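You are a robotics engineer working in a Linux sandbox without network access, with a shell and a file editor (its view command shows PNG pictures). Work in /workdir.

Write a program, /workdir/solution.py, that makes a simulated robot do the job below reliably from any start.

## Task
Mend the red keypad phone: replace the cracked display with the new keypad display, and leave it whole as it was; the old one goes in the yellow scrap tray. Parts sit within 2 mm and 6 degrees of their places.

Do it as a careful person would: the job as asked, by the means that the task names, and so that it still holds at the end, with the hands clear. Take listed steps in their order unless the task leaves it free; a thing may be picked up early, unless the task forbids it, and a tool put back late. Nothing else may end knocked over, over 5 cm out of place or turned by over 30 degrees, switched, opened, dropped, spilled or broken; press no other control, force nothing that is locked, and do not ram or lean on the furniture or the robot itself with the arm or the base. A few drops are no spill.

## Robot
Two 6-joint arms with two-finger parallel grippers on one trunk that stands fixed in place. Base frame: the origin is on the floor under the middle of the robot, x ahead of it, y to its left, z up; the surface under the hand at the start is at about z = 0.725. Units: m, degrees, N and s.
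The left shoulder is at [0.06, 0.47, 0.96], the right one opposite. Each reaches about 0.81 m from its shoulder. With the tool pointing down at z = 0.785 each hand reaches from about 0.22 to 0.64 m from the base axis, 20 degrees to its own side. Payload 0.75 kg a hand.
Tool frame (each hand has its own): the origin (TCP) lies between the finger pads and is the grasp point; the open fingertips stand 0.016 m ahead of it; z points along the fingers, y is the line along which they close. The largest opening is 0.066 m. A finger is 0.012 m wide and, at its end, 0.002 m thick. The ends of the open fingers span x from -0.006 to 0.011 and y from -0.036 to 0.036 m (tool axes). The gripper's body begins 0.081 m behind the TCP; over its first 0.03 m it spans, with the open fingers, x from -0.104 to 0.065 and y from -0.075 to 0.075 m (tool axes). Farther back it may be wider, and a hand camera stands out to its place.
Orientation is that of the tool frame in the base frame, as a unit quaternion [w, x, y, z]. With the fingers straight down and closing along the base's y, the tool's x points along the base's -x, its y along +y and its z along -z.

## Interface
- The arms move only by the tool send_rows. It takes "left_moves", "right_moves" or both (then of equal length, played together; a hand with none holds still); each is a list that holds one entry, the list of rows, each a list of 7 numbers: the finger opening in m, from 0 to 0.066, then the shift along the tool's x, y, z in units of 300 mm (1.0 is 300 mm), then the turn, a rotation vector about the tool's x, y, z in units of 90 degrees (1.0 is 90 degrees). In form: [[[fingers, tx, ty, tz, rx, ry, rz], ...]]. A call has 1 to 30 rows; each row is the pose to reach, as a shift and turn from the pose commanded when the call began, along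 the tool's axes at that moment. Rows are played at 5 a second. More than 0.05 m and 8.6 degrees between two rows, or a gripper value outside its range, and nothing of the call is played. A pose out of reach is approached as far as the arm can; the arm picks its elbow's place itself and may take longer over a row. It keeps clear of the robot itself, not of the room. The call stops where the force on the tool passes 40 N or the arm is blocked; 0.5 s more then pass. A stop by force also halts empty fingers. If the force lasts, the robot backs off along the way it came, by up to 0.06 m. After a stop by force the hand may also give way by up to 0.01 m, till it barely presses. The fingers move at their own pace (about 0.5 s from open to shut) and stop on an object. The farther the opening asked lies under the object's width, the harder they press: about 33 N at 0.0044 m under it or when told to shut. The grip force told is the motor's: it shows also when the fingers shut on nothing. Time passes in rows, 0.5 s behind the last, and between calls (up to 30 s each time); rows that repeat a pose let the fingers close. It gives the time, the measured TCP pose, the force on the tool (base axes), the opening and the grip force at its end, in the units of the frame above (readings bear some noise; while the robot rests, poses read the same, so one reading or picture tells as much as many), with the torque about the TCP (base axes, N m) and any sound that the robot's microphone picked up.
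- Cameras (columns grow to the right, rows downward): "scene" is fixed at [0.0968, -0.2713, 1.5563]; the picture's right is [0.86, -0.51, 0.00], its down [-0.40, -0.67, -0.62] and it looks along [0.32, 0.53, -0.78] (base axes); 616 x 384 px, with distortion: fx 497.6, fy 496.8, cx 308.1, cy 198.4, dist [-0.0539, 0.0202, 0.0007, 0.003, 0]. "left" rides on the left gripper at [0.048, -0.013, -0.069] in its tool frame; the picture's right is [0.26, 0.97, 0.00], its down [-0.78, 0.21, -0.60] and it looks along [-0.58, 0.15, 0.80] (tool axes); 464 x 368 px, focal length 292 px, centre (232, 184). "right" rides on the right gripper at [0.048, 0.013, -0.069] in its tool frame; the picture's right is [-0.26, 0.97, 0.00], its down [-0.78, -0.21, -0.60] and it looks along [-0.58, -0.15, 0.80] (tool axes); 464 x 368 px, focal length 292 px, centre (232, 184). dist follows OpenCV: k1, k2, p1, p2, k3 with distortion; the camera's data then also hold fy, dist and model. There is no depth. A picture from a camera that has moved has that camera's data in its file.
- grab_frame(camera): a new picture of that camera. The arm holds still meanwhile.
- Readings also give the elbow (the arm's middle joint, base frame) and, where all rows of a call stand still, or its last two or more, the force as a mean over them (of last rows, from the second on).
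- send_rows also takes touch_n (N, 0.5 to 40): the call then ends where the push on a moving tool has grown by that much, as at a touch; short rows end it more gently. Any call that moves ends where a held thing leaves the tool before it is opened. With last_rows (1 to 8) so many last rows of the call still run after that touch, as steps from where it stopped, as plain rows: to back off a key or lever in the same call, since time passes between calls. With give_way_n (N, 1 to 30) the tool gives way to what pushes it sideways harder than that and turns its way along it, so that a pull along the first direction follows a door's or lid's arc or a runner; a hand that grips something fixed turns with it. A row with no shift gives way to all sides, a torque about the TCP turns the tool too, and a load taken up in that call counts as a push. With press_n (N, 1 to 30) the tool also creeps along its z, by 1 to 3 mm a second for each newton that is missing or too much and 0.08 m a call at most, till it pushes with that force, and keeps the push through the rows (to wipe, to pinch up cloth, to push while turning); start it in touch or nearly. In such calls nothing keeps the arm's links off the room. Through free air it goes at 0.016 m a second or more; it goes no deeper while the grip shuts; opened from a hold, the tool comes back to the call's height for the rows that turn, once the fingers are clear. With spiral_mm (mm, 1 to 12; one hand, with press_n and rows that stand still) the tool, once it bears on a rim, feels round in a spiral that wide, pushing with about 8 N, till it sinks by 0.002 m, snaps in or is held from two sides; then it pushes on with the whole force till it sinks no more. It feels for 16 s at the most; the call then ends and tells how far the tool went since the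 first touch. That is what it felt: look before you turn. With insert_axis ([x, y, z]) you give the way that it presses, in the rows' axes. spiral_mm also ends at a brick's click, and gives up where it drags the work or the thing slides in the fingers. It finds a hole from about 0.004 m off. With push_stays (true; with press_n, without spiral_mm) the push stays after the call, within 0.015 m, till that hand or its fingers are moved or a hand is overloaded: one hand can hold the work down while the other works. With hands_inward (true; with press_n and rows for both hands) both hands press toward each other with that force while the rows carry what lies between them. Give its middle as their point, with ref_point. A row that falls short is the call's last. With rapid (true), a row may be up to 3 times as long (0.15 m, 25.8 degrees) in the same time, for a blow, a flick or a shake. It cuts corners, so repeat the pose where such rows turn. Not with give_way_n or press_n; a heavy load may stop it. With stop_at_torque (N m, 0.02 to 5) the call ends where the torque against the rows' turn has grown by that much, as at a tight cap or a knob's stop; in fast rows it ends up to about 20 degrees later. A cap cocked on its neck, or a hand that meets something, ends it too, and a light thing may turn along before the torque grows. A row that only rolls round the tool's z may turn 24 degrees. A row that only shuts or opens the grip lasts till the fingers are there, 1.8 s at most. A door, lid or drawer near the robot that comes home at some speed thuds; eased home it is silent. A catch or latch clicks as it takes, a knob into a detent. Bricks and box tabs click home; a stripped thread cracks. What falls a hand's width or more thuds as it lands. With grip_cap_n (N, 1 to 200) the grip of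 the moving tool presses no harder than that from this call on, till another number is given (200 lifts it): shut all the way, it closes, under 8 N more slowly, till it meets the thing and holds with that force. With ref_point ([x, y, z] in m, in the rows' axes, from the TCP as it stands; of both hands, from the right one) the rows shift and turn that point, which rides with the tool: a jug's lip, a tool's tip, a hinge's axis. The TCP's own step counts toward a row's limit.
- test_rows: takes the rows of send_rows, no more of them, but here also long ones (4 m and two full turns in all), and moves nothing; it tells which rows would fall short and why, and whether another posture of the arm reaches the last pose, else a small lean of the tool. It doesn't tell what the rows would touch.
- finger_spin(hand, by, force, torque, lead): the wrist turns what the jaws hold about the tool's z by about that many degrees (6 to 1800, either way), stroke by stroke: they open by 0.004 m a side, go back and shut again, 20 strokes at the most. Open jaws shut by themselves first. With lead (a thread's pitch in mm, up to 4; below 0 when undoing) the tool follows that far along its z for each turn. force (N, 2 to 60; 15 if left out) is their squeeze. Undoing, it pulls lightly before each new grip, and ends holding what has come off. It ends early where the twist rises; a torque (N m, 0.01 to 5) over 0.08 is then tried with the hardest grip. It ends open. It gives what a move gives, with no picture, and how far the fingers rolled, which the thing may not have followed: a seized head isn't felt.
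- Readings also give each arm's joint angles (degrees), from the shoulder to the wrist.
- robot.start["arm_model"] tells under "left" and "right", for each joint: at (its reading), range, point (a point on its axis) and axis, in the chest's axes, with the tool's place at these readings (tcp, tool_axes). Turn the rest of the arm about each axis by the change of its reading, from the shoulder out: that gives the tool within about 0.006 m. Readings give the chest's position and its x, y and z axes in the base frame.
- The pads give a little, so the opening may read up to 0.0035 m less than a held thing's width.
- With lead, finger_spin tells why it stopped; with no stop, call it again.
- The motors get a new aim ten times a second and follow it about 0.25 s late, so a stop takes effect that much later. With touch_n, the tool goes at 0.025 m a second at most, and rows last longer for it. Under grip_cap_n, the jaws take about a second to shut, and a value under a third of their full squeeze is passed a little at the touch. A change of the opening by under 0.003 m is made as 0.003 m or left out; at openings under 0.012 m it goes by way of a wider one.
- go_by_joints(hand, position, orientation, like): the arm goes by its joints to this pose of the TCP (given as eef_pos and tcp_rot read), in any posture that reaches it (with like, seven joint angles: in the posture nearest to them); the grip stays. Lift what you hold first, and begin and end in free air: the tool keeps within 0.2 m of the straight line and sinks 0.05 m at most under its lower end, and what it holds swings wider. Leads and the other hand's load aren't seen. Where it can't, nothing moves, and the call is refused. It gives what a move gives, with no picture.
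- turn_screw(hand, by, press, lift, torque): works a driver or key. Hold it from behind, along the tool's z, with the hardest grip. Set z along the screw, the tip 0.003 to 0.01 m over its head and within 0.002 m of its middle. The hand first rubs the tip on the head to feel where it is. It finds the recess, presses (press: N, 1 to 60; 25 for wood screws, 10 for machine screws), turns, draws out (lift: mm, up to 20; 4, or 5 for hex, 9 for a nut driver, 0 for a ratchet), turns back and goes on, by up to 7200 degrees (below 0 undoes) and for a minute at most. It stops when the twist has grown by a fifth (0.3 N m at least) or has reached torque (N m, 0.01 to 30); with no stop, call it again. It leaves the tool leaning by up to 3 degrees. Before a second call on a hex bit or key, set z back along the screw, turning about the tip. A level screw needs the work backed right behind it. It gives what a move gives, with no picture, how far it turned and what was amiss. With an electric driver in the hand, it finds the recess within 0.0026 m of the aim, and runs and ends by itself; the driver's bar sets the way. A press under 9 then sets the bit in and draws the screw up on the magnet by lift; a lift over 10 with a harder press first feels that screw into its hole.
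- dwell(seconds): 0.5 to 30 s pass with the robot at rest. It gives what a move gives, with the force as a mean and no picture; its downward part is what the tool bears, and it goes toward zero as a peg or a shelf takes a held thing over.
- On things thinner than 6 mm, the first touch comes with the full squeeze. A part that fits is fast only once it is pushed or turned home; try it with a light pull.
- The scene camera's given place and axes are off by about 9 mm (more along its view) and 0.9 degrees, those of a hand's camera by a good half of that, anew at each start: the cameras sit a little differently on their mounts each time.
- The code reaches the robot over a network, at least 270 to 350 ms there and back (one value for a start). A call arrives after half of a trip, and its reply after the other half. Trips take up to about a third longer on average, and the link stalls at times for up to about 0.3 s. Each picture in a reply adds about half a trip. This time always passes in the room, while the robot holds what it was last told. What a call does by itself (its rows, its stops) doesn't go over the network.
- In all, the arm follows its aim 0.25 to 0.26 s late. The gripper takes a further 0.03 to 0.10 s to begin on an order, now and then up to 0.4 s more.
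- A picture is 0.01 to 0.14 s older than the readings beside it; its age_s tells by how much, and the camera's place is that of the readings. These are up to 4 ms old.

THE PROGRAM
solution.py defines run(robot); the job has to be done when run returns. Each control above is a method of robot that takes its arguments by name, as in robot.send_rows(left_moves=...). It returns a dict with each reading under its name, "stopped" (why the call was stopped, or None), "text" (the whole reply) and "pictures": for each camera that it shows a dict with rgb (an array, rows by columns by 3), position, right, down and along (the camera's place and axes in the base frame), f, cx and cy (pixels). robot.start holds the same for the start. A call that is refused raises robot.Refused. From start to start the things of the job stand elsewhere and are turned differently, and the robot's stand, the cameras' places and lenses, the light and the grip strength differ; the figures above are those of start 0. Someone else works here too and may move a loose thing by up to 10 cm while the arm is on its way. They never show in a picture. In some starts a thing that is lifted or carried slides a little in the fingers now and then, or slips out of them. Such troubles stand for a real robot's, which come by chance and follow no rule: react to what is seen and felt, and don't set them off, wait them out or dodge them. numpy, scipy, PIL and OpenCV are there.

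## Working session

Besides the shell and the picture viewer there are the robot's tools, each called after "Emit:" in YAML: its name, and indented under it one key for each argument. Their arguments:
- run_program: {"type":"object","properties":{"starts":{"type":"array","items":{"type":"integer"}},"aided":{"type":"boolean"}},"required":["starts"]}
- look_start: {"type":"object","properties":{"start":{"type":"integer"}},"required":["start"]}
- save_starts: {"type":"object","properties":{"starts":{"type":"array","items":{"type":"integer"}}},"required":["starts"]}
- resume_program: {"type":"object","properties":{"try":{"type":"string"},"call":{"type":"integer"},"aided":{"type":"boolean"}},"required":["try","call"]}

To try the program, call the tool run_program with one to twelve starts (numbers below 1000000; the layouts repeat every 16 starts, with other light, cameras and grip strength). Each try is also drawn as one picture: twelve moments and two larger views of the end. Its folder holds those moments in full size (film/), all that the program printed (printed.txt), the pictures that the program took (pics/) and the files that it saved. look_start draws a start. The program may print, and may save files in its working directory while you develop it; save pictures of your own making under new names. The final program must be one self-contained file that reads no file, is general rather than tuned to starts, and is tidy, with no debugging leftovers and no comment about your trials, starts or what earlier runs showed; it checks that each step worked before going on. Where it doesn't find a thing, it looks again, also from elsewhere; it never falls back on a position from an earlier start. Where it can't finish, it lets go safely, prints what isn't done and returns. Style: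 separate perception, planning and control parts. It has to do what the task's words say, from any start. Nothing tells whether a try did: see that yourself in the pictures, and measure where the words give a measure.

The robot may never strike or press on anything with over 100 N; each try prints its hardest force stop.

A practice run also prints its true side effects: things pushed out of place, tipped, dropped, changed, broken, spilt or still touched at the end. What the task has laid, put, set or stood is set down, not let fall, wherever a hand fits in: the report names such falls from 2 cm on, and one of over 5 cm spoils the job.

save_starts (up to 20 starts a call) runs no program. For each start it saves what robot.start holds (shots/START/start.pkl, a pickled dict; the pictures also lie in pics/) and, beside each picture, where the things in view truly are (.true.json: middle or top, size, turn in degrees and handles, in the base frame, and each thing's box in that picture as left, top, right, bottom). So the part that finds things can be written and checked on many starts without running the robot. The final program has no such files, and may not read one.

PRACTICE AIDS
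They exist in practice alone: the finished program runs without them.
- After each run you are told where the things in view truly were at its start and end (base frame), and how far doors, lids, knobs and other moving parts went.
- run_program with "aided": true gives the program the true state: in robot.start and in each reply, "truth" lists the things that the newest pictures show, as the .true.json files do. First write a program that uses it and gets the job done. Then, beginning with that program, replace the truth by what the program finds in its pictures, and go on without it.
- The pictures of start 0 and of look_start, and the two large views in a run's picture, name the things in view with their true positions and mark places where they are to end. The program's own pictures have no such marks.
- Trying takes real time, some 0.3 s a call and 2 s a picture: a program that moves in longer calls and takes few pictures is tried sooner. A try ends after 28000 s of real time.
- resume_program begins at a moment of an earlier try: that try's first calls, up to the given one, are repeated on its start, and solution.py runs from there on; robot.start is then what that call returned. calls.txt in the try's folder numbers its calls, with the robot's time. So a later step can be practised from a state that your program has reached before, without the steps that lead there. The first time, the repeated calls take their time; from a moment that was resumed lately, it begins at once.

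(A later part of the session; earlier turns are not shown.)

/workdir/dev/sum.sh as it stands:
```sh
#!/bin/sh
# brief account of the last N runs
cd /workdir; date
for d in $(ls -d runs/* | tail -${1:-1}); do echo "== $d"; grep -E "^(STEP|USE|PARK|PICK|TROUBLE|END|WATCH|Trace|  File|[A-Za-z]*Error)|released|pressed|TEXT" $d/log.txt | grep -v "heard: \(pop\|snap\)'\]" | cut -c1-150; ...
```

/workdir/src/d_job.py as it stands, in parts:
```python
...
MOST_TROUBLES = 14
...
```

Emit:
run_program:
  starts: [0,2,9,13]
  aided: true

```text
start 0: the program did not end by itself; ended at 1586 s after 1079 calls; force stops 0; side effects: kp display is still touched; picture: runs/032_start0/film.png
truly, at the start (base frame, m): new keypad display middle [0.367, 0.075, 0.738], turned -90.0 degrees; grey keypad middle [0.342, 0.17, 0.763], turned -90.0 degrees; keypad phone body middle [0.37, 0.17, 0.753], turned -90.0 degrees; steel display bezel middle [0.391, 0.17, 0.76], turned -90.0 degrees; red front cover middle [0.37, 0.17, 0.76], turned -90.0 degrees; cracked display middle [0.391, 0.17, 0.758], turned -90.0 degrees; scrap top [0.37, -0.01, 0.733], turned -90.0 degrees; yellow scrap tray middle [0.37, -0.01, 0.74], turned -90.0 degrees; phone vice middle [0.37, 0.17, 0.742], turned -90.0 degrees; green repair mat middle [0.37, 0.17, 0.73], turned -90.0 degrees; spare battery middle [0.55, 0.265, 0.727], turned -84.0 degrees; red screwdriver middle [0.57, 0.013, 0.732], turned -86.0 degrees; charger switch middle [0.525, -0.15, 0.747], turned to -12.0 degrees (shut -12.0, open 12.0); battery charger middle [0.57, -0.12, 0.737], turned -90.0 degrees; spare battery middle [0.574, 0.095, 0.727], turned -88.0 degrees; spare battery middle [0.562, 0.18, 0.727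], turned -93.0 degrees
truly, at the end (base frame, m): new keypad display middle [0.398, 0.168, 0.758], turned -90.0 degrees; white key board middle [0.375, 0.242, 0.732], turned -90.0 degrees; grey keypad middle [0.375, 0.242, 0.736], turned -90.0 degrees; keypad phone body middle [0.377, 0.168, 0.753], turned -90.0 degrees; steel display bezel middle [0.372, 0.372, 0.731], turned -90.0 degrees; red front cover middle [0.371, 0.313, 0.733], turned -90.0 degrees; cracked display middle [0.375, -0.011, 0.735], turned -138.0 degrees; scrap top [0.373, -0.011, 0.733], turned -90.0 degrees; phone vice middle [0.377, 0.168, 0.742], turned -90.0 degrees; green repair mat middle [0.373, 0.169, 0.73], turned -90.0 degrees; spare battery middle [0.562, 0.18, 0.727], turned -93.0 degrees; yellow scrap tray middle [0.373, -0.011, 0.74], turned -90.0 degrees; spare battery middle [0.55, 0.265, 0.727], turned -84.0 degrees; spare battery middle [0.574, 0.095, 0.727], turned -88.0 degrees; red screwdriver middle [0.57, 0.013, 0.732], turned -86.0 degrees; yellow cleaning sponge middle [0.665, 0.215, 0.733]
truly, parts that move: charger switch turns from -12 (shut) to 12 (open) degrees: -12 at the start, -12 to -12 on the way, -12 at the end; stand rest turns from -15 (shut) to 30 (open) degrees: 0 at the start, 0 to 0 on the way, 0 at the end
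trouble: the new display does not go home
trouble: the new display does not go home
trouble: the new display does not go home
trouble: the new display does not go home
trouble: the fingers do not get round the new display
trouble: the fingers do not get round the new display
trouble: the fingers do not get round the new display
trouble: the new display does not go home
trouble: the new display does not go home

start 2: the program did not end by itself; ended at 1607 s after 1129 calls; force stops 0; side effects: kp display is still touched; picture: runs/032_start2/film.png
truly, at the start (base frame, m): new keypad display middle [0.367, -0.075, 0.738], turned -90.0 degrees; grey keypad middle [0.343, 0.02, 0.763], turned -90.0 degrees; keypad phone body middle [0.37, 0.02, 0.753], turned -90.0 degrees; steel display bezel middle [0.392, 0.02, 0.76], turned -90.0 degrees; red front cover middle [0.37, 0.02, 0.76], turned -90.0 degrees; cracked display middle [0.392, 0.02, 0.758], turned -90.0 degrees; scrap top [0.37, -0.16, 0.733], turned -90.0 degrees; yellow scrap tray middle [0.37, -0.16, 0.74], turned -90.0 degrees; phone vice middle [0.37, 0.02, 0.742], turned -90.0 degrees; green repair mat middle [0.37, 0.02, 0.73], turned -90.0 degrees; red screwdriver middle [0.57, -0.137, 0.732], turned -86.0 degrees; charger switch middle [0.525, -0.3, 0.747], turned to -12.0 degrees (shut -12.0, open 12.0); spare battery middle [0.574, -0.055, 0.727], turned -88.0 degrees; battery charger middle [0.57, -0.27, 0.737], turned -90.0 degrees; spare battery middle [0.562, 0.03, 0.727], turned -93.0 degrees; spare battery middle [0.55, 0.115, 0.727], turned -84.0 degrees
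truly, at the end (base frame, m): new keypad display middle [0.396, 0.02, 0.77], turned -90.0 degrees; white key board middle [0.374, 0.092, 0.732], turned -90.0 degrees; grey keypad middle [0.374, 0.092, 0.736], turned -90.0 degrees; keypad phone body middle [0.375, 0.02, 0.753], turned -90.0 degrees; steel display bezel middle [0.369, 0.222, 0.731], turned -90.0 degrees; red front cover middle [0.373, 0.161, 0.733], turned -90.0 degrees; phone vice middle [0.375, 0.02, 0.742], turned -90.0 degrees; green repair mat middle [0.372, 0.02, 0.73], turned -90.0 degrees; spare battery middle [0.562, 0.03, 0.727], turned -93.0 degrees; yellow scrap tray middle [0.372, -0.16, 0.74], turned -90.0 degrees; spare battery middle [0.55, 0.115, 0.727], turned -84.0 degrees; spare battery middle [0.574, -0.055, 0.727], turned -88.0 degrees; red screwdriver middle [0.57, -0.137, 0.732], turned -86.0 degrees; yellow cleaning sponge middle [0.665, 0.065, 0.733]; battery charger middle [0.57, -0.27, 0.737], turned -90.0 degrees; charger switch middle [0.525, -0.3, 0.747], turned to -12.0 degrees (shut -12.0, open 12.0)
truly, parts that move: charger switch turns from -12 (shut) to 12 (open) degrees: -12 at the start, -12 to -12 on the way, -12 at the end; heat knob turns from 0 (shut) to 120 (open) degrees: 0 at the start, 0 to 0 on the way, 0 at the end
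trouble: a move ended early (stopped in row 5 (right hand): the held thing left the tool; the commanded pose is now the measured one)
trouble: a move ended early (stopped in row 7 (right hand): the held thing left the tool; the commanded pose is now the measured one)
trouble: a move ended early (stopped in row 4 (right hand): the held thing left the tool; the commanded pose is now the measured one)
trouble: the new display does not go home
trouble: the new display does not go home
trouble: a move ended early (stopped in row 4 (right hand): the held thing left the tool; the commanded pose is now the measured one)
trouble: the new display does not go home
trouble: the new display does not go home
trouble: the new display does not go home
trouble: a move ended early (stopped in row 4 (right hand): the held thing left the tool; the commanded pose is now the measured one)
trouble: a move ended early (stopped in row 4 (right hand): the held thing left the tool; the commanded pose is now the measured one)
trouble: the new display does not go home
trouble: a move ended early (stopped in row 3 (right hand): the held thing left the tool; the commanded pose is now the measured one)
trouble: a move ended early (stopped in row 4 (right hand): the held thing left the tool; the commanded pose is now the measured one)

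start 9: the program did not end by itself; ended at 1642 s after 1156 calls; force stops 0; side effects: kp display is still touched; picture: runs/032_start9/film.png
truly, at the start (base frame, m): new keypad display middle [0.467, -0.125, 0.738], turned -90.0 degrees; grey keypad middle [0.442, -0.03, 0.763], turned -90.0 degrees; keypad phone body middle [0.47, -0.03, 0.753], turned -90.0 degrees; steel display bezel middle [0.491, -0.03, 0.76], turned -90.0 degrees; red front cover middle [0.47, -0.03, 0.76], turned -90.0 degrees; cracked display middle [0.491, -0.03, 0.758], turned -90.0 degrees; scrap top [0.47, -0.21, 0.733], turned -90.0 degrees; yellow scrap tray middle [0.47, -0.21, 0.74], turned -90.0 degrees; phone vice middle [0.47, -0.03, 0.742], turned -90.0 degrees; green repair mat middle [0.47, -0.03, 0.73], turned -90.0 degrees; charger switch middle [0.625, -0.35, 0.747], turned to -12.0 degrees (shut -12.0, open 12.0); red screwdriver middle [0.67, -0.187, 0.732], turned -86.0 degrees; battery charger middle [0.67, -0.32, 0.737], turned -90.0 degrees; spare battery middle [0.674, -0.105, 0.727], turned -88.0 degrees; spare battery middle [0.662, -0.02, 0.727], turned -93.0 degrees; spare battery middle [0.65, 0.065, 0.727], turned -84.0 degrees
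truly, at the end (base frame, m): new keypad display middle [0.495, -0.027, 0.778], turned -90.0 degrees; white key board middle [0.45, 0.04, 0.738], turned 104.0 degrees; grey keypad middle [0.448, 0.029, 0.737], turned 90.0 degrees; keypad phone body middle [0.474, -0.028, 0.753], turned -90.0 degrees; steel display bezel middle [0.421, -0.111, 0.731], turned -90.0 degrees; red front cover middle [0.473, 0.112, 0.733], turned -90.0 degrees; phone vice middle [0.474, -0.028, 0.742], turned -90.0 degrees; green repair mat middle [0.472, -0.029, 0.73], turned -90.0 degrees; spare battery middle [0.662, -0.02, 0.727], turned -93.0 degrees; yellow scrap tray middle [0.472, -0.21, 0.74], turned -90.0 degrees; spare battery middle [0.65, 0.065, 0.727], turned -84.0 degrees; spare battery middle [0.674, -0.105, 0.727], turned -88.0 degrees; red screwdriver middle [0.67, -0.187, 0.732], turned -86.0 degrees; yellow cleaning sponge middle [0.765, 0.015, 0.733]; battery charger middle [0.67, -0.32, 0.737], turned -90.0 degrees; charger switch middle [0.625, -0.35, 0.747], turned to -12.0 degrees (shut -12.0, open 12.0)
truly, parts that move: charger switch turns from -12 (shut) to 12 (open) degrees: -12 at the start, -12 to -12 on the way, -12 at the end
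trouble: the keypad with the key board is not where it was expected
trouble: a move ended early (stopped in row 4 (right hand): the held thing left the tool; the commanded pose is now the measured one)
trouble: the new display does not go home
trouble: a move ended early (stopped in row 4 (right hand): the held thing left the tool; the commanded pose is now the measured one)
trouble: the new display does not go home
trouble: the new display does not go home
trouble: a move ended early (stopped in row 4 (right hand): the held thing left the tool; the commanded pose is now the measured one)
trouble: the bezel is not seen in the fingers
trouble: the fingers do not get round the bezel
trouble: the new display does not go home
trouble: a move ended early (out of reach)

start 13: the program ran to its end; ended at 730 s after 501 calls; force stops 2, the hardest at 42 N; side effects: none; picture: runs/032_start13/film.png
truly, at the start (base frame, m): new keypad display middle [0.417, -0.125, 0.738], turned -90.0 degrees; grey keypad middle [0.392, -0.03, 0.763], turned -90.0 degrees; keypad phone body middle [0.42, -0.03, 0.753], turned -90.0 degrees; red front cover middle [0.42, -0.03, 0.76], turned -90.0 degrees; cracked display middle [0.441, -0.03, 0.758], turned -90.0 degrees; scrap top [0.331, -0.156, 0.733], turned -179.0 degrees; phone vice middle [0.42, -0.03, 0.742], turned -90.0 degrees; green repair mat middle [0.42, -0.03, 0.73], turned -90.0 degrees; charger switch middle [0.575, -0.35, 0.747], turned to -12.0 degrees (shut -12.0, open 12.0); battery charger middle [0.62, -0.32, 0.737], turned -90.0 degrees; yellow scrap tray middle [0.331, -0.156, 0.74], turned -179.0 degrees; red screwdriver middle [0.62, -0.187, 0.732], turned -86.0 degrees; spare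 battery middle [0.6, 0.065, 0.727], turned -84.0 degrees; spare battery middle [0.612, -0.02, 0.727], turned -93.0 degrees; spare battery middle [0.624, -0.105, 0.727], turned -88.0 degrees; battery charger cord middle [0.779, -0.312, 0.734]
truly, at the end (base frame, m): new keypad display middle [0.42, -0.128, 0.738], turned -90.0 degrees; grey keypad middle [0.475, -0.109, 0.736], turned -90.0 degrees; keypad phone body middle [0.423, -0.033, 0.753], turned -90.0 degrees; steel display bezel middle [0.42, 0.047, 0.731], turned -90.0 degrees; red front cover middle [0.456, -0.188, 0.733], turned -90.0 degrees; cracked display middle [0.386, 0.119, 0.731], turned -89.0 degrees; scrap top [0.333, -0.158, 0.733], turned -179.0 degrees; yellow scrap tray middle [0.333, -0.158, 0.74], turned -179.0 degrees; charger switch middle [0.575, -0.35, 0.747], turned to -12.0 degrees (shut -12.0, open 12.0); battery charger middle [0.62, -0.32, 0.737], turned -90.0 degrees; stand rest middle [0.703, 0.392, 0.764], turned to 0.0 degrees (shut -15.0, open 30.0); phone vice middle [0.423, -0.033, 0.742], turned -90.0 degrees; cleaning brush middle [0.68, 0.475, 0.735], turned -136.0 degrees; green repair mat middle [0.423, -0.033, 0.73], turned -90.0 degrees
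truly, parts that move: charger switch turns from -12 (shut) to 12 (open) degrees: -12 at the start, -12 to -12 on the way, -12 at the end; stand rest turns from -15 (shut) to 30 (open) degrees: 0 at the start, 0 to 0 on the way, 0 at the end
trouble: the scrap tray is not to be found
trouble: no hand can take the cracked display where it has to go
trouble: no hand can take the cracked display where it has to go
trouble: no hand can take the cracked display where it has to go
trouble: the cracked display is not where it was expected
trouble: the fingers do not get round the cracked display
trouble: the fingers do not get round the cracked display
trouble: the fingers do not get round the cracked display
trouble: a move ended early (stopped in row 3 (left hand): the force on the tool passed its limit at 42 N (the readings are from after the stop); the commanded pose is now the measured one)
trouble: the fingers do not get round the cracked display
trouble: the fingers do not get round the cracked display
trouble: the fingers do not get round the cracked display
trouble: a move ended early (stopped in row 3 (left hand): the force on the tool passed its limit at 42 N (the readings are from after the stop); the commanded pose is now the measured one)
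trouble: the fingers do not get round the cracked display
trouble: the fingers do not get round the cracked display
not done: lay the cracked display in the scrap tray
not done: fit the new display
not done: fit the bezel
not done: fit the keypad with the key board
not done: fit the cover
```

```bash
cd /workdir; dev/sum.sh 4
```

```text
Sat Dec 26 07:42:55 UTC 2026
== runs/032_start0
STEP 0 survey scrap tray call 0 t 0.0
USE left
STEP 1 survey new display call 7 t 11.1
STEP 2 take_off cover call 9 t 13.3
PARK cover left 9 [  0. 143.] cost 5.8 left spare [199, 293, 199, 194] clear [37, 33, 37, 40]
STEP 3 take_off keypad with the key board call 33 t 50.6
PARK keypad with the key board left 3 [ 0. 73.] cost 5.2 left spare [205, 235, 205, 198] clear [16, 43, 16, 21]
STEP 4 take_off bezel call 60 t 89.3
PARK bezel left 9 [  0. 203.] cost 8.2 left spare [183, 316, 183, 175] clear [62, 37, 62, 67]
STEP 5 scrap cracked display call 81 t 121.7
PICK cracked display left 9 cost 0.0 left spare [181, 64] clear [64, 26]
STEP 6 fit new display call 116 t 171.4
PICK new display left 9 cost 0.0 left spare [126, 182, 174] clear [36, 64, 68]
      released [0.86 0.47 1.15 0.76]
PICK new display left 9 cost 0.0 left spare [184, 183, 174] clear [64, 63, 68]
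      released [0.73 0.59 1.28 1.14]
PICK new display left 9 cost 0.0 left spare [184, 181, 173] clear [64, 65, 69]
      released [0.7  0.49 1.25 1.04]
TROUBLE the new display does not go home
STEP 7 fit new display call 238 t 353.2
PICK new display left 9 cost 0.0 left spare [184, 182, 174] clear [64, 64, 69]
      released [0.79 0.54 1.19 0.93]
PICK new display left 9 cost 0.0 left spare [184, 182, 174] clear [64, 64, 68]
      released [0.73 0.51 1.25 1.03]
PICK new display left 9 cost 0.0 left spare [184, 182, 173] clear [64, 64, 69]
      released [0.74 0.5  1.17 0.93]
TROUBLE the new display does not go home
STEP 8 fit new display call 327 t 483.4
PICK new display left 9 cost 0.0 left spare [184, 181, 173] clear [64, 64, 69]
      released [0.9  0.7  1.14 0.93]
PICK new display left 9 cost 0.0 left spare [183, 182, 174] clear [64, 64, 69]
      released [0.78 0.55 1.35 1.13]
PICK new display left 9 cost 0.0 left spare [184, 181, 172] clear [64, 65, 70]
      released [0.84 0.65 1.57 1.39]
TROUBLE the new display does not go home
STEP 9 fit new display call 447 t 659.5
PICK new display left 9 cost 0.0 left spare [184, 181, 173] clear [64, 65, 69]
      released [0.75 0.5  1.29 1.04]
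PICK new display left 9 cost 0.0 left spare [183, 181, 173] clear [65, 65, 70]
      released [0.76 0.48 1.19 0.9 ]
PICK new display left 9 cost 0.0 left spare [183, 181, 173] clear [65, 65, 70]
      released [0.74 0.5  1.11 0.87]
TROUBLE the new display does not go home
STEP 10 fit new display call 558 t 822.0
PICK new display left 9 cost 0.0 left spare [182, 181, 172] clear [65, 66, 70]
      released [0.8  0.42 1.22 0.84]
PICK new display left 9 cost 0.0 left spare [183, 181, 172] clear [65, 65, 70]
      released [1.1  1.89 1.35 2.14]
PICK new display left 9 cost 0.0 left spare [180, 181, 173] clear [64, 65, 69]
TROUBLE the fingers do not get round the new display
STEP 11 fit new display call 668 t 981.2
PICK new display left 9 cost 0.0 left spare [181, 181, 173] clear [64, 65, 70]
TROUBLE the fingers do not get round the new display
STEP 12 fit new display call 692 t 1011.7
PICK new display left 9 cost 0.0 left spare [179, 181, 172] clear [63, 66, 70]
TROUBLE the fingers do not get round the new display
STEP 13 fit new display call 714 t 1039.8
PICK new display left 9 cost 0.0 left spare [180, 181, 173] clear [63, 65, 70]
      released [0.87 0.63 1.16 0.92]
PICK new display left 9 cost 0.0 left spare [182, 182, 173] clear [65, 64, 69]
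      released [0.75 0.41 1.31 0.97]
PICK new display left 9 cost 0.0 left spare [183, 180, 172] clear [66, 66, 70]
      released [0.89 0.57 1.26 0.94]
TROUBLE the new display does not go home
STEP 14 fit new display call 854 t 1248.9
PICK new display left 9 cost 0.0 left spare [182, 180, 172] clear [65, 66, 70]
      released [0.69 0.51 1.23 1.05]
PICK new display left 9 cost 0.0 left spare [182, 180, 172] clear [65, 66, 71]
      released [0.73 0.37 1.19 0.83]
PICK new display left 9 cost 0.0 left spare [182, 180, 171] clear [66, 66, 71]
      released [0.72 0.37 1.25 0.9 ]
TROUBLE the new display does not go home
STEP 15 fit new display call 976 t 1430.2
PICK new display left 9 cost 0.0 left spare [182, 180, 171] clear [66, 66, 71]
      released [0.71 0.67 1.31 1.27]
PICK new display left 9 cost 0.0 left spare [182, 180, 172] clear [65, 66, 70]
      released [0.77 0.59 1.13 0.94]
PICK new display left 9 cost 0.0 left spare [181, 180, 172] clear [67, 66, 71]
WATCHDOG
== runs/032_start13
STEP 0 survey scrap tray call 0 t 0.0
USE right
STEP 1 survey new display call 7 t 10.9
STEP 2 take_off cover call 9 t 13.2
PARK cover right 9 [  30. -157.] cost 12.4 right spare [60, 150, 60, 56] clear [94, 125, 94, 97]
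STEP 3 take_off keypad with the key board call 43 t 62.2
PARK keypad with the key board right 9 [ 50. -77.] cost 9.7 right spare [78, 83, 78, 71] clear [65, 145, 65, 70]
STEP 4 take_off bezel call 72 t 105.4
PARK bezel right 24 [ 0. 78.] cost 18.3 right spare [78, 23, 78, 72] clear [102, 77, 102, 105]
STEP 5 scrap cracked display call 93 t 136.6
PICK cracked display right 9 cost 0.4 right spare [45, 172] clear [120, 43]
TROUBLE the scrap tray is not to be found
STEP 6 scrap cracked display call 136 t 212.6
      TEXT ['heard: thud']
USE left
PARK cracked display left -12 [  0. 138.] cost 28.8 left spare [207, 70] clear [7, 109]
TROUBLE no hand can take the cracked display where it has to go
STEP 7 scrap cracked display call 172 t 272.9
PARK cracked display left 9 [  0. 138.] cost 5.6 left spare [116, 122] clear [77, 73]
TROUBLE no hand can take the cracked display where it has to go
STEP 8 scrap cracked display call 208 t 324.7
PARK cracked display left 9 [  0. 138.] cost 5.6 left spare [116, 122] clear [78, 73]
TROUBLE no hand can take the cracked display where it has to go
STEP 9 scrap cracked display call 236 t 366.1
PARK cracked display left 9 [  0. 138.] cost 5.6 left spare [117, 122] clear [77, 73]
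TROUBLE the cracked display is not where it was expected
STEP 10 scrap cracked display call 243 t 376.7
PARK cracked display left 9 [  0. 138.] cost 5.6 left spare [145, 122] clear [47, 73]
TROUBLE the fingers do not get round the cracked display
STEP 11 scrap cracked display call 267 t 408.0
PARK cracked display left 9 [  0. 138.] cost 5.6 left spare [145, 122] clear [49, 73]
TROUBLE the fingers do not get round the cracked display
STEP 12 scrap cracked display call 294 t 444.6
PARK cracked display left 9 [  0. 138.] cost 5.6 left spare [144, 122] clear [50, 73]
TROUBLE the fingers do not get round the cracked display
STEP 13 scrap cracked display call 323 t 484.1
PARK cracked display left 9 [  0. 138.] cost 5.6 left spare [143, 122] clear [50, 73]
      TEXT ['stops so far: 1, the hardest at 42 N', 'stopped in row 3 (left hand): the force on the tool passed its limit at 42 N (the readings are fr
TROUBLE a move ended early (stopped in row 3 (left hand): the force on the tool passed its limit at 42 N (the readings are from after the stop); the c
STEP 14 scrap cracked display call 340 t 508.1
      TEXT ['stops so far: 1, the hardest at 42 N']
      TEXT ['stops so far: 1, the hardest at 42 N']
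PARK cracked display left 9 [  0. 138.] cost 5.6 left spare [143, 122] clear [51, 73]
      TEXT ['stops so far: 1, the hardest at 42 N']
      TEXT ['stops so far: 1, the hardest at 42 N']
      TEXT ['stops so far: 1, the hardest at 42 N']
      TEXT ['stops so far: 1, the hardest at 42 N']
      TEXT ['stops so far: 1, the hardest at 42 N']
      TEXT ['stops so far: 1, the hardest at 42 N']
      TEXT ['stops so far: 1, the hardest at 42 N']
      TEXT ['stops so far: 1, the hardest at 42 N']
      TEXT ['stops so far: 1, the hardest at 42 N']
      TEXT ['stops so far: 1, the hardest at 42 N']
      TEXT ['stops so far: 1, the hardest at 42 N']
      TEXT ['stops so far: 1, the hardest at 42 N']
      TEXT ['stops so far: 1, the hardest at 42 N']
      TEXT ['stops so far: 1, the hardest at 42 N']
      TEXT ['stops so far: 1, the hardest at 42 N']
TROUBLE the fingers do not get round the cracked display
STEP 15 scrap cracked display call 364 t 539.1
      TEXT ['stops so far: 1, the hardest at 42 N']
      TEXT ['stops so far: 1, the hardest at 42 N']
      TEXT ['stops so far: 1, the hardest at 42 N']
      TEXT ['stops so far: 1, the hardest at 42 N']
PARK cracked display left 9 [  0. 138.] cost 5.6 left spare [144, 122] clear [50, 73]
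      TEXT ['stops so far: 1, the hardest at 42 N']
      TEXT ['stops so far: 1, the hardest at 42 N']
      TEXT ['stops so far: 1, the hardest at 42 N']
      TEXT ['stops so far: 1, the hardest at 42 N']
      TEXT ['stops so far: 1, the hardest at 42 N']
      TEXT ['stops so far: 1, the hardest at 42 N']
      TEXT ['stops so far: 1, the hardest at 42 N']
      TEXT ['stops so far: 1, the hardest at 42 N']
      TEXT ['stops so far: 1, the hardest at 42 N']
      TEXT ['stops so far: 1, the hardest at 42 N']
      TEXT ['stops so far: 1, the hardest at 42 N']
      TEXT ['stops so far: 1, the hardest at 42 N']
      TEXT ['stops so far: 1, the hardest at 42 N']
      TEXT ['stops so far: 1, the hardest at 42 N']
      TEXT ['stops so far: 1, the hardest at 42 N']
      TEXT ['stops so far: 1, the hardest at 42 N']
      TEXT ['stops so far: 1, the hardest at 42 N']
TROUBLE the fingers do not get round the cracked display
STEP 16 scrap cracked display call 392 t 577.4
      TEXT ['stops so far: 1, the hardest at 42 N']
      TEXT ['stops so far: 1, the hardest at 42 N']
      TEXT ['stops so far: 1, the hardest at 42 N']
      TEXT ['stops so far: 1, the hardest at 42 N']
PARK cracked display left 9 [  0. 138.] cost 5.6 left spare [142, 122] clear [52, 73]
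      TEXT ['stops so far: 1, the hardest at 42 N']
      TEXT ['stops so far: 1, the hardest at 42 N']
      TEXT ['stops so far: 1, the hardest at 42 N']
      TEXT ['stops so far: 1, the hardest at 42 N']
      TEXT ['stops so far: 1, the hardest at 42 N']
      TEXT ['stops so far: 1, the hardest at 42 N']
      TEXT ['stops so far: 1, the hardest at 42 N']
      TEXT ['stops so far: 1, the hardest at 42 N']
      TEXT ['stops so far: 1, the hardest at 42 N']
      TEXT ['stops so far: 1, the hardest at 42 N']
      TEXT ['stops so far: 1, the hardest at 42 N']
      TEXT ['stops so far: 1, the hardest at 42 N']
      TEXT ['stops so far: 1, the hardest at 42 N']
      TEXT ['stops so far: 1, the hardest at 42 N']
      TEXT ['stops so far: 1, the hardest at 42 N']
      TEXT ['stops so far: 1, the hardest at 42 N']
      TEXT ['stops so far: 1, the hardest at 42 N']
      TEXT ['stops so far: 1, the hardest at 42 N']
TROUBLE the fingers do not get round the cracked display
STEP 17 scrap cracked display call 421 t 616.7
      TEXT ['stops so far: 1, the hardest at 42 N']
      TEXT ['stops so far: 1, the hardest at 42 N']
      TEXT ['stops so far: 1, the hardest at 42 N']
      TEXT ['stops so far: 1, the hardest at 42 N']
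PARK cracked display left 9 [  0. 138.] cost 5.6 left spare [143, 122] clear [50, 73]
      TEXT ['stops so far: 1, the hardest at 42 N']
      TEXT ['stops so far: 1, the hardest at 42 N']
      TEXT ['stops so far: 1, the hardest at 42 N']
      TEXT ['stops so far: 1, the hardest at 42 N']
      TEXT ['stops so far: 1, the hardest at 42 N']
      TEXT ['stops so far: 1, the hardest at 42 N']
      TEXT ['stops so far: 1, the hardest at 42 N']
      TEXT ['stops so far: 1, the hardest at 42 N']
      TEXT ['stops so far: 1, the hardest at 42 N']
      TEXT ['stops so far: 1, the hardest at 42 N']
      TEXT ['stops so far: 1, the hardest at 42 N']
      TEXT ['stops so far: 2, the hardest at 42 N', 'stopped in row 3 (left hand): the force on the tool passed its limit at 42 N (the readings are fr
TROUBLE a move ended early (stopped in row 3 (left hand): the force on the tool passed its limit at 42 N (the readings are from after the stop); the c
STEP 18 scrap cracked display call 442 t 646.9
      TEXT ['stops so far: 2, the hardest at 42 N']
      TEXT ['stops so far: 2, the hardest at 42 N']
PARK cracked display left 9 [  0. 138.] cost 5.6 left spare [143, 122] clear [51, 73]
      TEXT ['stops so far: 2, the hardest at 42 N']
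      TEXT ['stops so far: 2, the hardest at 42 N']
      TEXT ['stops so far: 2, the hardest at 42 N']
      TEXT ['stops so far: 2, the hardest at 42 N']
      TEXT ['stops so far: 2, the hardest at 42 N']
      TEXT ['stops so far: 2, the hardest at 42 N']
      TEXT ['stops so far: 2, the hardest at 42 N']
      TEXT ['stops so far: 2, the hardest at 42 N']
      TEXT ['stops so far: 2, the hardest at 42 N']
      TEXT ['stops so far: 2, the hardest at 42 N']
      TEXT ['stops so far: 2, the hardest at 42 N']
      TEXT ['stops so far: 2, the hardest at 42 N']
      TEXT ['stops so far: 2, the hardest at 42 N']
      TEXT ['stops so far: 2, the hardest at 42 N']
      TEXT ['stops so far: 2, the hardest at 42 N']
      TEXT ['stops so far: 2, the hardest at 42 N']
      TEXT ['stops so far: 2, the hardest at 42 N']
      TEXT ['stops so far: 2, the hardest at 42 N']
TROUBLE the fingers do not get round the cracked display
STEP 19 scrap cracked display call 469 t 682.1
      TEXT ['stops so far: 2, the hardest at 42 N']
      TEXT ['stops so far: 2, the hardest at 42 N']
      TEXT ['stops so far: 2, the hardest at 42 N']
      TEXT ['stops so far: 2, the hardest at 42 N']
PARK cracked display left 9 [  0. 138.] cost 5.6 left spare [142, 122] clear [52, 73]
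      TEXT ['stops so far: 2, the hardest at 42 N']
      TEXT ['stops so far: 2, the hardest at 42 N']
      TEXT ['stops so far: 2, the hardest at 42 N']
      TEXT ['stops so far: 2, the hardest at 42 N']
      TEXT ['stops so far: 2, the hardest at 42 N']
      TEXT ['stops so far: 2, the hardest at 42 N']
      TEXT ['stops so far: 2, the hardest at 42 N']
      TEXT ['stops so far: 2, the hardest at 42 N']
      TEXT ['stops so far: 2, the hardest at 42 N']
      TEXT ['stops so far: 2, the hardest at 42 N']
      TEXT ['stops so far: 2, the hardest at 42 N']
      TEXT ['stops so far: 2, the hardest at 42 N']
      TEXT ['stops so far: 2, the hardest at 42 N']
      TEXT ['stops so far: 2, the hardest at 42 N']
      TEXT ['stops so far: 2, the hardest at 42 N']
      TEXT ['stops so far: 2, the hardest at 42 N']
      TEXT ['stops so far: 2, the hardest at 42 N']
      TEXT ['stops so far: 2, the hardest at 42 N']
TROUBLE the fingers do not get round the cracked display
      TEXT ['stops so far: 2, the hardest at 42 N']
      TEXT ['stops so far: 2, the hardest at 42 N']
      TEXT ['stops so far: 2, the hardest at 42 N']
END NOT DONE calls 501 real 1103
== runs/032_start2
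STEP 0 survey scrap tray call 0 t 0.0
USE left
STEP 1 survey new display call 7 t 10.8
STEP 2 take_off cover call 9 t 13.0
PARK cover left 9 [  0. 143.] cost 5.8 left spare [73, 185, 73, 69] clear [48, 51, 48, 51]
STEP 3 take_off keypad with the key board call 32 t 48.1
PARK keypad with the key board left 9 [ 0. 73.] cost 3.0 left spare [89, 134, 89, 84] clear [20, 49, 20, 24]
STEP 4 take_off bezel call 62 t 91.5
PARK bezel left 9 [  0. 203.] cost 8.2 left spare [60, 229, 60, 54] clear [73, 49, 73, 78]
STEP 5 scrap cracked display call 90 t 133.1
USE right
PICK cracked display right 12 cost 0.7 right spare [39, 145] clear [62, 77]
STEP 6 fit new display call 130 t 192.2
PICK new display right 15 cost 1.9 right spare [134, 43, 37] clear [38, 60, 64]
      TEXT ['stopped in row 5 (right hand): the held thing left the tool; the commanded pose is now the measured one']
TROUBLE a move ended early (stopped in row 5 (right hand): the held thing left the tool; the commanded pose is now the measured one)
STEP 7 fit new display call 145 t 216.5
PICK new display right 15 cost 1.9 right spare [138, 43, 37] clear [35, 60, 64]
      TEXT ['stopped in row 7 (right hand): the held thing left the tool; the commanded pose is now the measured one']
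TROUBLE a move ended early (stopped in row 7 (right hand): the held thing left the tool; the commanded pose is now the measured one)
STEP 8 fit new display call 167 t 249.4
PICK new display right 15 cost 1.8 right spare [59, 43, 38] clear [54, 60, 64]
      TEXT ['stopped in row 4 (right hand): the held thing left the tool; the commanded pose is now the measured one']
TROUBLE a move ended early (stopped in row 4 (right hand): the held thing left the tool; the commanded pose is now the measured one)
STEP 9 fit new display call 203 t 301.1
PICK new display right 15 cost 1.8 right spare [42, 43, 37] clear [61, 61, 65]
      released [0.57 0.48 0.86 0.77]
PICK new display right 15 cost 1.9 right spare [43, 43, 37] clear [61, 61, 65]
      released [0.66 0.54 0.96 0.84]
PICK new display right 15 cost 1.9 right spare [43, 43, 37] clear [61, 61, 65]
      released [0.68 0.55 1.   0.87]
TROUBLE the new display does not go home
STEP 10 fit new display call 301 t 441.0
PICK new display right 15 cost 1.9 right spare [43, 43, 37] clear [61, 61, 65]
      released [0.58 0.58 0.9  0.9 ]
PICK new display right 15 cost 2.1 right spare [42, 42, 36] clear [61, 62, 65]
      released [0.65 0.57 0.93 0.85]
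PICK new display right 15 cost 2.1 right spare [42, 42, 36] clear [61, 62, 66]
      released [0.63 0.54 1.08 0.99]
TROUBLE the new display does not go home
STEP 11 fit new display call 389 t 564.9
PICK new display right 15 cost 2.0 right spare [43, 43, 37] clear [61, 61, 65]
      TEXT ['stopped in row 4 (right hand): the held thing left the tool; the commanded pose is now the measured one']
TROUBLE a move ended early (stopped in row 4 (right hand): the held thing left the tool; the commanded pose is now the measured one)
STEP 12 fit new display call 422 t 611.8
PICK new display right 15 cost 2.0 right spare [43, 42, 37] clear [61, 62, 65]
      released [0.65 0.56 1.01 0.91]
PICK new display right 15 cost 2.2 right spare [42, 42, 36] clear [62, 62, 66]
      released [0.72 0.64 1.06 0.98]
PICK new display right 15 cost 2.2 right spare [41, 42, 36] clear [62, 62, 66]
      released [0.62 0.52 0.94 0.83]
TROUBLE the new display does not go home
STEP 13 fit new display call 527 t 758.7
PICK new display right 15 cost 2.1 right spare [43, 42, 36] clear [61, 62, 66]
      released [0.64 0.54 0.98 0.88]
PICK new display right 15 cost 2.2 right spare [42, 42, 36] clear [62, 62, 66]
      released [0.73 0.57 1.15 0.99]
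PICK new display right 15 cost 2.2 right spare [41, 42, 36] clear [62, 63, 66]
      released [0.66 0.66 1.07 1.06]
TROUBLE the new display does not go home
STEP 14 fit new display call 628 t 899.9
PICK new display right 15 cost 2.4 right spare [41, 41, 35] clear [62, 63, 66]
      released [0.57 0.65 0.97 1.05]
PICK new display right 15 cost 2.4 right spare [42, 41, 35] clear [62, 63, 67]
      released [0.77 0.59 1.33 1.15]
PICK new display right 15 cost 2.4 right spare [41, 41, 35] clear [62, 62, 66]
      released [0.59 0.61 0.86 0.89]
TROUBLE the new display does not go home
STEP 15 fit new display call 726 t 1037.0
PICK new display right 15 cost 2.4 right spare [41, 41, 35] clear [62, 63, 66]
      released [0.64 0.62 1.   0.99]
PICK new display right 15 cost 2.5 right spare [41, 40, 35] clear [63, 63, 67]
      released [0.62 0.55 0.93 0.86]
PICK new display right 15 cost 2.6 right spare [40, 40, 35] clear [63, 63, 67]
      TEXT ['stopped in row 4 (right hand): the held thing left the tool; the commanded pose is now the measured one']
TROUBLE a move ended early (stopped in row 4 (right hand): the held thing left the tool; the commanded pose is now the measured one)
STEP 16 fit new display call 819 t 1168.4
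PICK new display right 15 cost 2.7 right spare [40, 40, 34] clear [63, 63, 67]
      released [0.68 0.79 2.51 2.62]
PICK new display right 15 cost 2.8 right spare [42, 40, 34] clear [64, 64, 67]
      released [0.61 0.56 0.95 0.89]
PICK new display right 15 cost 2.7 right spare [40, 40, 34] clear [63, 63, 67]
      TEXT ['stopped in row 4 (right hand): the held thing left the tool; the commanded pose is now the measured one']
TROUBLE a move ended early (stopped in row 4 (right hand): the held thing left the tool; the commanded pose is now the measured one)
STEP 17 fit new display call 919 t 1309.7
PICK new display right 15 cost 2.9 right spare [40, 39, 34] clear [63, 64, 67]
      released [0.67 0.92 2.53 2.77]
PICK new display right 15 cost 2.8 right spare [43, 40, 34] clear [64, 63, 67]
      released [0.62 0.55 0.87 0.8 ]
PICK new display right 15 cost 2.7 right spare [40, 40, 34] clear [63, 63, 67]
      released [0.62 0.6  0.89 0.87]
TROUBLE the new display does not go home
STEP 18 fit new display call 1010 t 1439.2
PICK new display right 15 cost 2.9 right spare [40, 39, 34] clear [63, 63, 67]
      released [0.58 0.58 0.87 0.88]
PICK new display right 15 cost 2.9 right spare [40, 39, 34] clear [64, 64, 68]
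      TEXT ['stopped in row 3 (right hand): the held thing left the tool; the commanded pose is now the measured one']
TROUBLE a move ended early (stopped in row 3 (right hand): the held thing left the tool; the commanded pose is now the measured one)
STEP 19 fit new display call 1053 t 1499.2
PICK new display right 15 cost 2.8 right spare [38, 39, 34] clear [62, 64, 67]
      released [0.67 0.65 1.05 1.03]
PICK new display right 15 cost 2.7 right spare [40, 40, 34] clear [63, 64, 67]
      TEXT ['stopped in row 4 (right hand): the held thing left the tool; the commanded pose is now the measured one']
TROUBLE a move ended early (stopped in row 4 (right hand): the held thing left the tool; the commanded pose is now the measured one)
STEP 20 fit new display call 1110 t 1581.3
PICK new display right 15 cost 2.8 right spare [40, 40, 34] clear [65, 65, 69]
WATCHDOG
== runs/032_start9
STEP 0 survey scrap tray call 0 t 0.0
USE right
STEP 1 survey new display call 7 t 11.0
STEP 2 take_off cover call 9 t 13.1
USE left
PARK cover left 30 [  0. 143.] cost 32.1 left spare [23, 135, 23, 19] clear [122, 126, 122, 124]
STEP 3 take_off keypad with the key board call 42 t 62.2
USE right
PARK keypad with the key board right 12 [-50. -77.] cost 9.8 right spare [51, 124, 51, 44] clear [113, 90, 113, 117]
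TROUBLE the keypad with the key board is not where it was expected
STEP 4 take_off keypad with the key board call 50 t 77.0
STEP 5 take_off bezel call 54 t 83.3
PARK bezel right 21 [-60. -77.] cost 17.6 right spare [38, 149, 38, 31] clear [157, 70, 157, 160]
STEP 6 scrap cracked display call 84 t 125.7
PICK cracked display right 21 cost 5.8 right spare [37, 70] clear [159, 187]
STEP 7 fit new display call 119 t 174.3
PICK new display right 21 cost 8.1 right spare [119, 37, 30] clear [137, 159, 162]
      TEXT ['stopped in row 4 (right hand): the held thing left the tool; the commanded pose is now the measured one']
TROUBLE a move ended early (stopped in row 4 (right hand): the held thing left the tool; the commanded pose is now the measured one)
STEP 8 fit new display call 158 t 233.3
PICK new display right 21 cost 8.0 right spare [38, 37, 31] clear [159, 159, 162]
      released [0.41 0.32 0.83 0.74]
PICK new display right 21 cost 8.5 right spare [37, 36, 30] clear [159, 160, 163]
      released [0.44 0.52 0.78 0.86]
PICK new display right 21 cost 8.7 right spare [37, 36, 29] clear [159, 160, 163]
      released [0.48 0.43 0.93 0.88]
TROUBLE the new display does not go home
STEP 9 fit new display call 267 t 390.5
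PICK new display right 21 cost 8.6 right spare [37, 36, 30] clear [161, 161, 164]
      TEXT ['stopped in row 4 (right hand): the held thing left the tool; the commanded pose is now the measured one']
TROUBLE a move ended early (stopped in row 4 (right hand): the held thing left the tool; the commanded pose is now the measured one)
STEP 10 fit new display call 307 t 446.5
PICK new display right 21 cost 9.0 right spare [36, 36, 29] clear [161, 162, 165]
      released [0.55 0.4  0.9  0.76]
PICK new display right 21 cost 9.2 right spare [35, 35, 28] clear [161, 161, 164]
      released [0.5  0.26 0.88 0.65]
PICK new display right 21 cost 9.0 right spare [35, 35, 29] clear [160, 161, 164]
      released [0.44 0.45 0.79 0.81]
TROUBLE the new display does not go home
STEP 11 fit new display call 415 t 598.0
PICK new display right 21 cost 9.1 right spare [36, 35, 29] clear [162, 162, 165]
      released [0.45 0.41 1.19 1.16]
PICK new display right 21 cost 9.5 right spare [36, 35, 28] clear [161, 162, 166]
      released [0.49 0.41 0.84 0.76]
PICK new display right 21 cost 9.4 right spare [35, 35, 28] clear [162, 163, 166]
      released [0.52 0.43 0.85 0.76]
TROUBLE the new display does not go home
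STEP 12 fit new display call 514 t 737.7
PICK new display right 21 cost 9.5 right spare [35, 35, 28] clear [163, 163, 166]
      released [0.39 0.33 0.79 0.73]
PICK new display right 21 cost 9.5 right spare [35, 35, 28] clear [163, 163, 166]
      released [0.37 0.37 0.77 0.77]
PICK new display right 24 cost 9.5 right spare [42, 41, 34] clear [161, 161, 164]
      TEXT ['stopped in row 4 (right hand): the held thing left the tool; the commanded pose is now the measured one']
TROUBLE a move ended early (stopped in row 4 (right hand): the held thing left the tool; the commanded pose is now the measured one)
STEP 13 fit new display call 617 t 882.0
PICK new display right 24 cost 9.5 right spare [42, 41, 34] clear [161, 161, 164]
      released [0.44 0.5  0.63 0.69]
STEP 14 fit bezel call 659 t 940.9
PICK bezel right 21 cost 9.4 right spare [146, 35, 28] clear [79, 164, 167]
TROUBLE the bezel is not seen in the fingers
STEP 15 fit bezel call 688 t 978.4
PARK bezel right 9 [-50. -82.] cost 9.9 right spare [107, 116] clear [106, 102]
TROUBLE the fingers do not get round the bezel
STEP 16 fit bezel call 720 t 1023.1
PARK bezel right 9 [-50. -82.] cost 9.9 right spare [107, 116] clear [106, 102]
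PICK new display right 24 cost 9.7 right spare [42, 40, 34] clear [162, 163, 165]
      released [0.51 0.5  0.76 0.75]
PICK new display right 24 cost 9.8 right spare [40, 40, 34] clear [162, 162, 165]
      released [0.38 0.36 0.75 0.73]
PICK new display right 24 cost 9.9 right spare [41, 40, 33] clear [162, 162, 165]
      released [0.55 0.54 0.79 0.78]
TROUBLE the new display does not go home
STEP 17 fit bezel call 851 t 1207.8
PARK bezel right 9 [-50. -82.] cost 9.9 right spare [113, 115] clear [104, 103]
PICK new display right 24 cost 9.8 right spare [39, 40, 34] clear [162, 162, 165]
      released [0.37 0.52 0.59 0.74]
PICK new display right 24 cost 9.8 right spare [42, 40, 34] clear [162, 162, 165]
      released [0.39 0.45 0.75 0.81]
PICK new display right 24 cost 9.9 right spare [41, 40, 34] clear [162, 162, 165]
      released [0.34 0.36 0.64 0.66]
PICK bezel right 24 cost 9.7 right spare [151, 40, 34] clear [87, 163, 165]
      TEXT ['right hand out of reach, approached as far as the arm can: row 1 (row 1: joint 2 at its end (1 is at the shoulder); short by 0.004 m and 
TROUBLE a move ended early (out of reach)
STEP 18 fit bezel call 1036 t 1472.5
PARK bezel right 9 [-50. -82.] cost 9.9 right spare [110, 114] clear [107, 106]
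PICK new display right 24 cost 10.7 right spare [37, 38, 31] clear [165, 166, 168]
      released [0.41 0.47 0.7  0.76]
PICK new display right 24 cost 10.7 right spare [39, 38, 31] clear [165, 165, 168]
      released [0.48 0.52 0.72 0.76]
PICK new display right 24 cost 10.6 right spare [39, 38, 32] clear [165, 165, 168]
WATCHDOG
```

```bash
cd /workdir
sed -i "s/return \[l for l in r\['text'\].split('\\\\n') if not l.startswith((/return [l for l in r['text'].split('\\\\n') if not l.startswith(('stops so far',/" dev/dbg.py; grep -n "stops so" dev/dbg.py | cut -c1-80
for s in 0 2 9 13; do echo "== $s"; grep -E "mount|bench|cracked off" runs/032_start$s/log.txt | head -8 | cut -c1-130; done; echo; awk '/^STEP 6/,/released/' runs/032_start0/log.txt | grep -v settle | cut -c1-140
```

```text
11:    return [l for l in r['text'].split('\n') if not l.startswith(('stops so f
== 0
   mount [-5.63  2.66  8.03 -0.07  0.11 -0.  ] 0.96 111 [0.15 0.09 0.29 0.27 0.27 0.21]
   bench [ 5.58 14.53  1.78  0.1  -0.21  1.33] 0.99 603 [28, 49, 64, 99, 136, 146, 286, 286, 599, 599]
    v024 cracked off [ 0.12  0.07  0.74 -0.12 -0.14  0.05] 0.94 176 / 1.00 265 dpred [-0.12 -0.15  0.01]
    v025 cracked off [ 0.13  0.03  0.59 -0.23 -0.2   0.12] 0.94 175 / 0.99 234 dpred [ 0.46 -0.49  0.07]
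    v026 cracked off [ 0.1   0.04  0.51 -0.23 -0.26  0.17] 0.93 174 / 0.97 223 dpred [-0.3   0.26 -0.22]
    v027 cracked off [ 0.1   0.02  0.54 -0.34 -0.29  0.1 ] 0.94 175 / 0.98 224 dpred [-0.11  0.3   0.07]
    v028 cracked off [ 0.12  0.02  0.55 -0.3  -0.31  0.12] 0.95 177 / 0.97 227 dpred [-0.08 -0.04  0.17]
    v029 cracked off [-1.58  1.27  9.19  0.28  0.2  -0.32] 0.85 123 / 0.97 187 dpred [ 0.2   0.05 -0.15]
== 2
   mount [ 1.56 -1.88  0.27  0.35 -0.09 -0.21] 0.97 111 [0.13 0.08 0.24 0.27 0.26 0.18]
   bench [17.16 14.51  0.3   2.48  1.93 -0.27] 0.99 528 [12, 16, 62, 102, 118, 147, 253, 253, 523, 523]
   mount [-5.18 -0.61  4.73 -0.11  0.02 -0.11] 0.90 104 [0.15 0.09 0.26 0.27 0.27 0.22]
   bench [-12.45  -5.68  -1.41   0.54   1.43  -2.61] 1.00 409 [131, 131, 408, 408, 408]
    v027 cracked off [ 0.15  0.04  0.52 -0.06 -0.08 -0.04] 0.98 183 / 1.00 271 dpred [-0.23 -0.68 -0.39]
    v028 cracked off [ 0.09  0.08  0.37 -0.    0.05 -0.08] 0.98 183 / 0.99 238 dpred [-0.1  -0.3   0.17]
    v029 cracked off [ 0.08  0.08  0.3   0.09 -0.01 -0.05] 0.98 184 / 0.99 228 dpred [-0.07  0.32 -0.02]
    v030 cracked off [ 0.1   0.07  0.38  0.11 -0.02 -0.08] 0.98 183 / 0.99 227 dpred [0.1  0.05 0.12]
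== 9
   mount [ 2.04 -0.25 -3.04 -0.03 -0.02 -0.12] 0.98 110 [0.13 0.08 0.22 0.26 0.26 0.18]
   bench [-13.71  -8.18  -1.07   1.89   2.58  -6.3 ] 1.00 681 [5, 26, 113, 165, 181, 229, 359, 359, 678, 678]
   mount [-4.23  0.37  3.08 -0.17  0.02  0.12] 0.91 105 [0.14 0.09 0.26 0.27 0.27 0.2 ]
   bench [-13.24   9.63  -1.86  -1.93   1.8    5.  ] 0.99 692 [4, 103, 139, 156, 197, 198, 387, 387, 686, 686]
   bench [-0.78  0.39  0.08 -0.37 -0.06 -0.08] 0.95 329 [127, 127, 311, 311, 311]
    v026 cracked off [-0.02  0.02  0.35 -0.16  0.05 -0.09] 0.97 181 / 0.94 262 dpred [-0.02  0.04  0.15]
    v027 cracked off [-0.01  0.05  0.24 -0.18  0.03 -0.04] 0.97 182 / 0.92 227 dpred [0.09 0.22 0.31]
    v028 cracked off [-0.02  0.04  0.22 -0.21  0.13 -0.02] 0.96 180 / 0.92 211 dpred [-0.09  0.11 -0.45]
== 13
   mount [-3.37 -1.54  0.98  0.08 -0.07 -0.06] 0.93 108 [0.14 0.08 0.24 0.27 0.26 0.21]
   bench [ 5.33 -9.82 -1.07  1.27  2.36 -1.69] 1.00 623 [39, 86, 103, 121, 159, 309, 309, 621, 621, 621]
    v026 cracked off [ 0.05  0.04  0.32 -0.1  -0.2  -0.12] 0.97 182 / 1.00 265 dpred [ 0.36 -0.4  -0.13]
    v027 cracked off [ 0.04  0.05  0.23 -0.05 -0.16 -0.14] 0.97 181 / 0.98 235 dpred [-0.08 -0.04 -0.  ]
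    v028 cracked off [ 0.03  0.07  0.27 -0.12 -0.2  -0.09] 0.95 178 / 0.99 227 dpred [-0.29 -0.06 -0.09]
    v029 cracked off [ 0.92  1.13 10.26 -0.36 -0.77 -0.04] 0.83 119 / 0.98 185 dpred [ 0.01  0.06 -0.45]
   mount [ 6.88 -2.95 -4.28 -0.24  0.28  0.61] 0.84 92 [0.14 0.08 0.22 0.26 0.31 0.17]
   bench [-1.23  4.09  2.65  1.9  -3.74 -1.6 ] 0.99 328 [120, 121, 325, 325, 325]

STEP 6 fit new display call 116 t 171.4
PICK new display left 9 cost 0.0 left spare [126, 182, 174] clear [36, 64, 68]
    v034 new dis at [  0.85 -94.83   8.41   0.04  -0.61   0.31] 1.00 187
    v035 new dis at [  0.75 -95.19   8.1   -0.17  -0.67   0.24] 1.00 187
    v036 new dis at [  0.41 -94.11   7.76  -0.14  -0.54   0.28] 1.00 187
    v037 new dis at [  0.33 -94.88   7.78  -0.44  -0.53   0.35] 0.98 184
    v038 new dis at [  0.77 -95.12   7.78  -0.45  -0.64   0.2 ] 0.99 185
        before [-0.13  0.19  3.02  0.37 -8.54  0.06]
    v039 new dis at [ -0.21 -94.59  17.49  -0.99  -0.61   0.36] 1.00 145
        grasp [-0.02  0.03  2.85  1.01 -8.23 -0.26] op 35.1 F [ 1.5 -3.3 -0.8]
    v040 new dis off [-2.22  2.98 21.38 -0.03  3.    0.04] 0.96 139 / 1.00 171 dpred [-0.17  0.71  0.01]
        grasp [-0.13 -0.02  2.5   1.   -8.23 -0.28] op 35.1 F [-0.8  1.7 -1. ]
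    v041 new dis off [-2.26 -1.13 11.09  0.16  2.88  0.07] 0.93 135 / 0.98 170 dpred [ 0.17 -0.71 -0.11]
        grasp [-0.12 -0.01  2.53  0.82 -8.28 -0.23] op 35.1 F [-0.2  1.3 -0.2]
    v042 new dis off [-2.74  0.53  6.04  0.19  3.05  0.04] 0.94 136 / 0.96 176 dpred [-0.41 -0.14  0.03]
        grasp [-0.09  0.    2.6   0.93 -8.3  -0.25] op 35.1 F [0.2 1.1 0.1]
    v043 new dis off [ 0.66 -1.55  2.08 -0.57 -0.6  -0.1 ] 0.89 128 / 0.98 176 dpred [0.23 0.19 0.1 ]
        grasp [-0.17  0.02  2.4   1.5  -4.5  -0.26] op 35.1 F [-3.1  1.   4.8]
      tilted [2.01 1.66 2.49 2.14]
    v044 new dis off [-0.5  -1.6   9.6   0.1   3.18 -0.03] 0.90 130 / 0.97 155 dpred [ 1.14 -0.88  0.1 ]
        grasp [-0.16  0.01  2.38  1.47 -4.58 -0.24] op 35.1 F [-1.4  0.5 -0.7]
    v045 new dis off [-2.82  0.99  5.23  0.33  3.52 -0.13] 0.97 140 / 0.96 167 dpred [-0.7   1.05 -0.07]
        grasp [-0.16  0.01  2.37  1.48 -4.56 -0.21] op 35.1 F [-0.9 -0.1 -1.2]
    v046 new dis off [ 0.23  0.04  2.19  0.43  2.84 -0.19] 0.97 140 / 0.95 169 dpred [ 0.21 -0.24 -0.03]
        grasp [-0.23 -0.    2.24  1.39 -4.29 -0.3 ] op 35.1 F [-4.5  2.1  5.2]
      tilted [3.2  3.47 0.92 1.19]
    v047 new dis off [-1.58  3.39  9.82  0.05  3.46 -0.2 ] 0.94 135 / 0.95 168 dpred [ 0.01 -0.04  0.07]
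        grasp [-0.19  0.    2.32  1.31 -4.37 -0.21] op 35.1 F [ 0.6 -0.9 -0.7]
    v048 new dis off [-2.99  0.78  5.56  0.19  3.28  0.21] 0.96 138 / 0.96 165 dpred [-0.57  0.23 -0.07]
        grasp [-0.16  0.01  2.35  1.37 -4.44 -0.22] op 35.1 F [-0.3  1.   0. ]
    v049 new dis off [ 0.73  0.18  0.83 -0.49 -0.12 -0.04] 0.97 138 / 0.96 168 dpred [ 0.36 -0.16  0.03]
        grasp [-0.17  0.03  2.26  1.98 -1.46 -0.29] op 35.1 F [-3.1  0.9  1.2]
      tilted [0.93 0.62 1.03 0.72]
    v050 new dis off [-1.89 -0.54 10.18 -0.1   2.71 -0.07] 0.90 128 / 0.98 156 dpred [-0.1  -0.13  0.21]
        grasp [-0.23 -0.    2.14  1.93 -1.41 -0.25] op 35.1 F [ 0.7 -1.4 -0.8]
    v051 new dis off [ 0.05 -1.36  5.97  0.1   2.7  -0.17] 0.88 125 / 0.96 154 dpred [ 0.3   0.07 -0.35]
        grasp [-0.24  0.    2.12  1.71 -1.37 -0.2 ] op 35.1 F [ 0.3 -0.6 -0.1]
    v052 new dis off [0.26 0.   1.95 0.29 2.6  0.19] 0.97 139 / 0.95 164 dpred [-0.13 -0.16  0.11]
        grasp [-0.27  0.01  2.04  1.59 -0.74 -0.25] op 35.1 F [-2.4  1.4  5.2]
      tilted [2.9  3.09 0.82 1.  ]
    v053 new dis off [ 1.16 -0.11  0.56 -0.49 -0.34  0.05] 0.96 137 / 0.95 164 dpred [-0.19  0.02  0.21]
        grasp [-0.09  0.04  2.07  2.04 -0.48 -0.21] op 35.1 F [-0.3 -2.3  4.2]
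      flat [0.57 0.27 0.85 0.54]
    v054 new dis off [ 1.23 -0.21  0.81 -0.63 -0.36  0.13] 0.95 177 / 0.96 213 dpred [ 0.24  0.23 -0.02]
      released [0.86 0.47 1.15 0.76]
```

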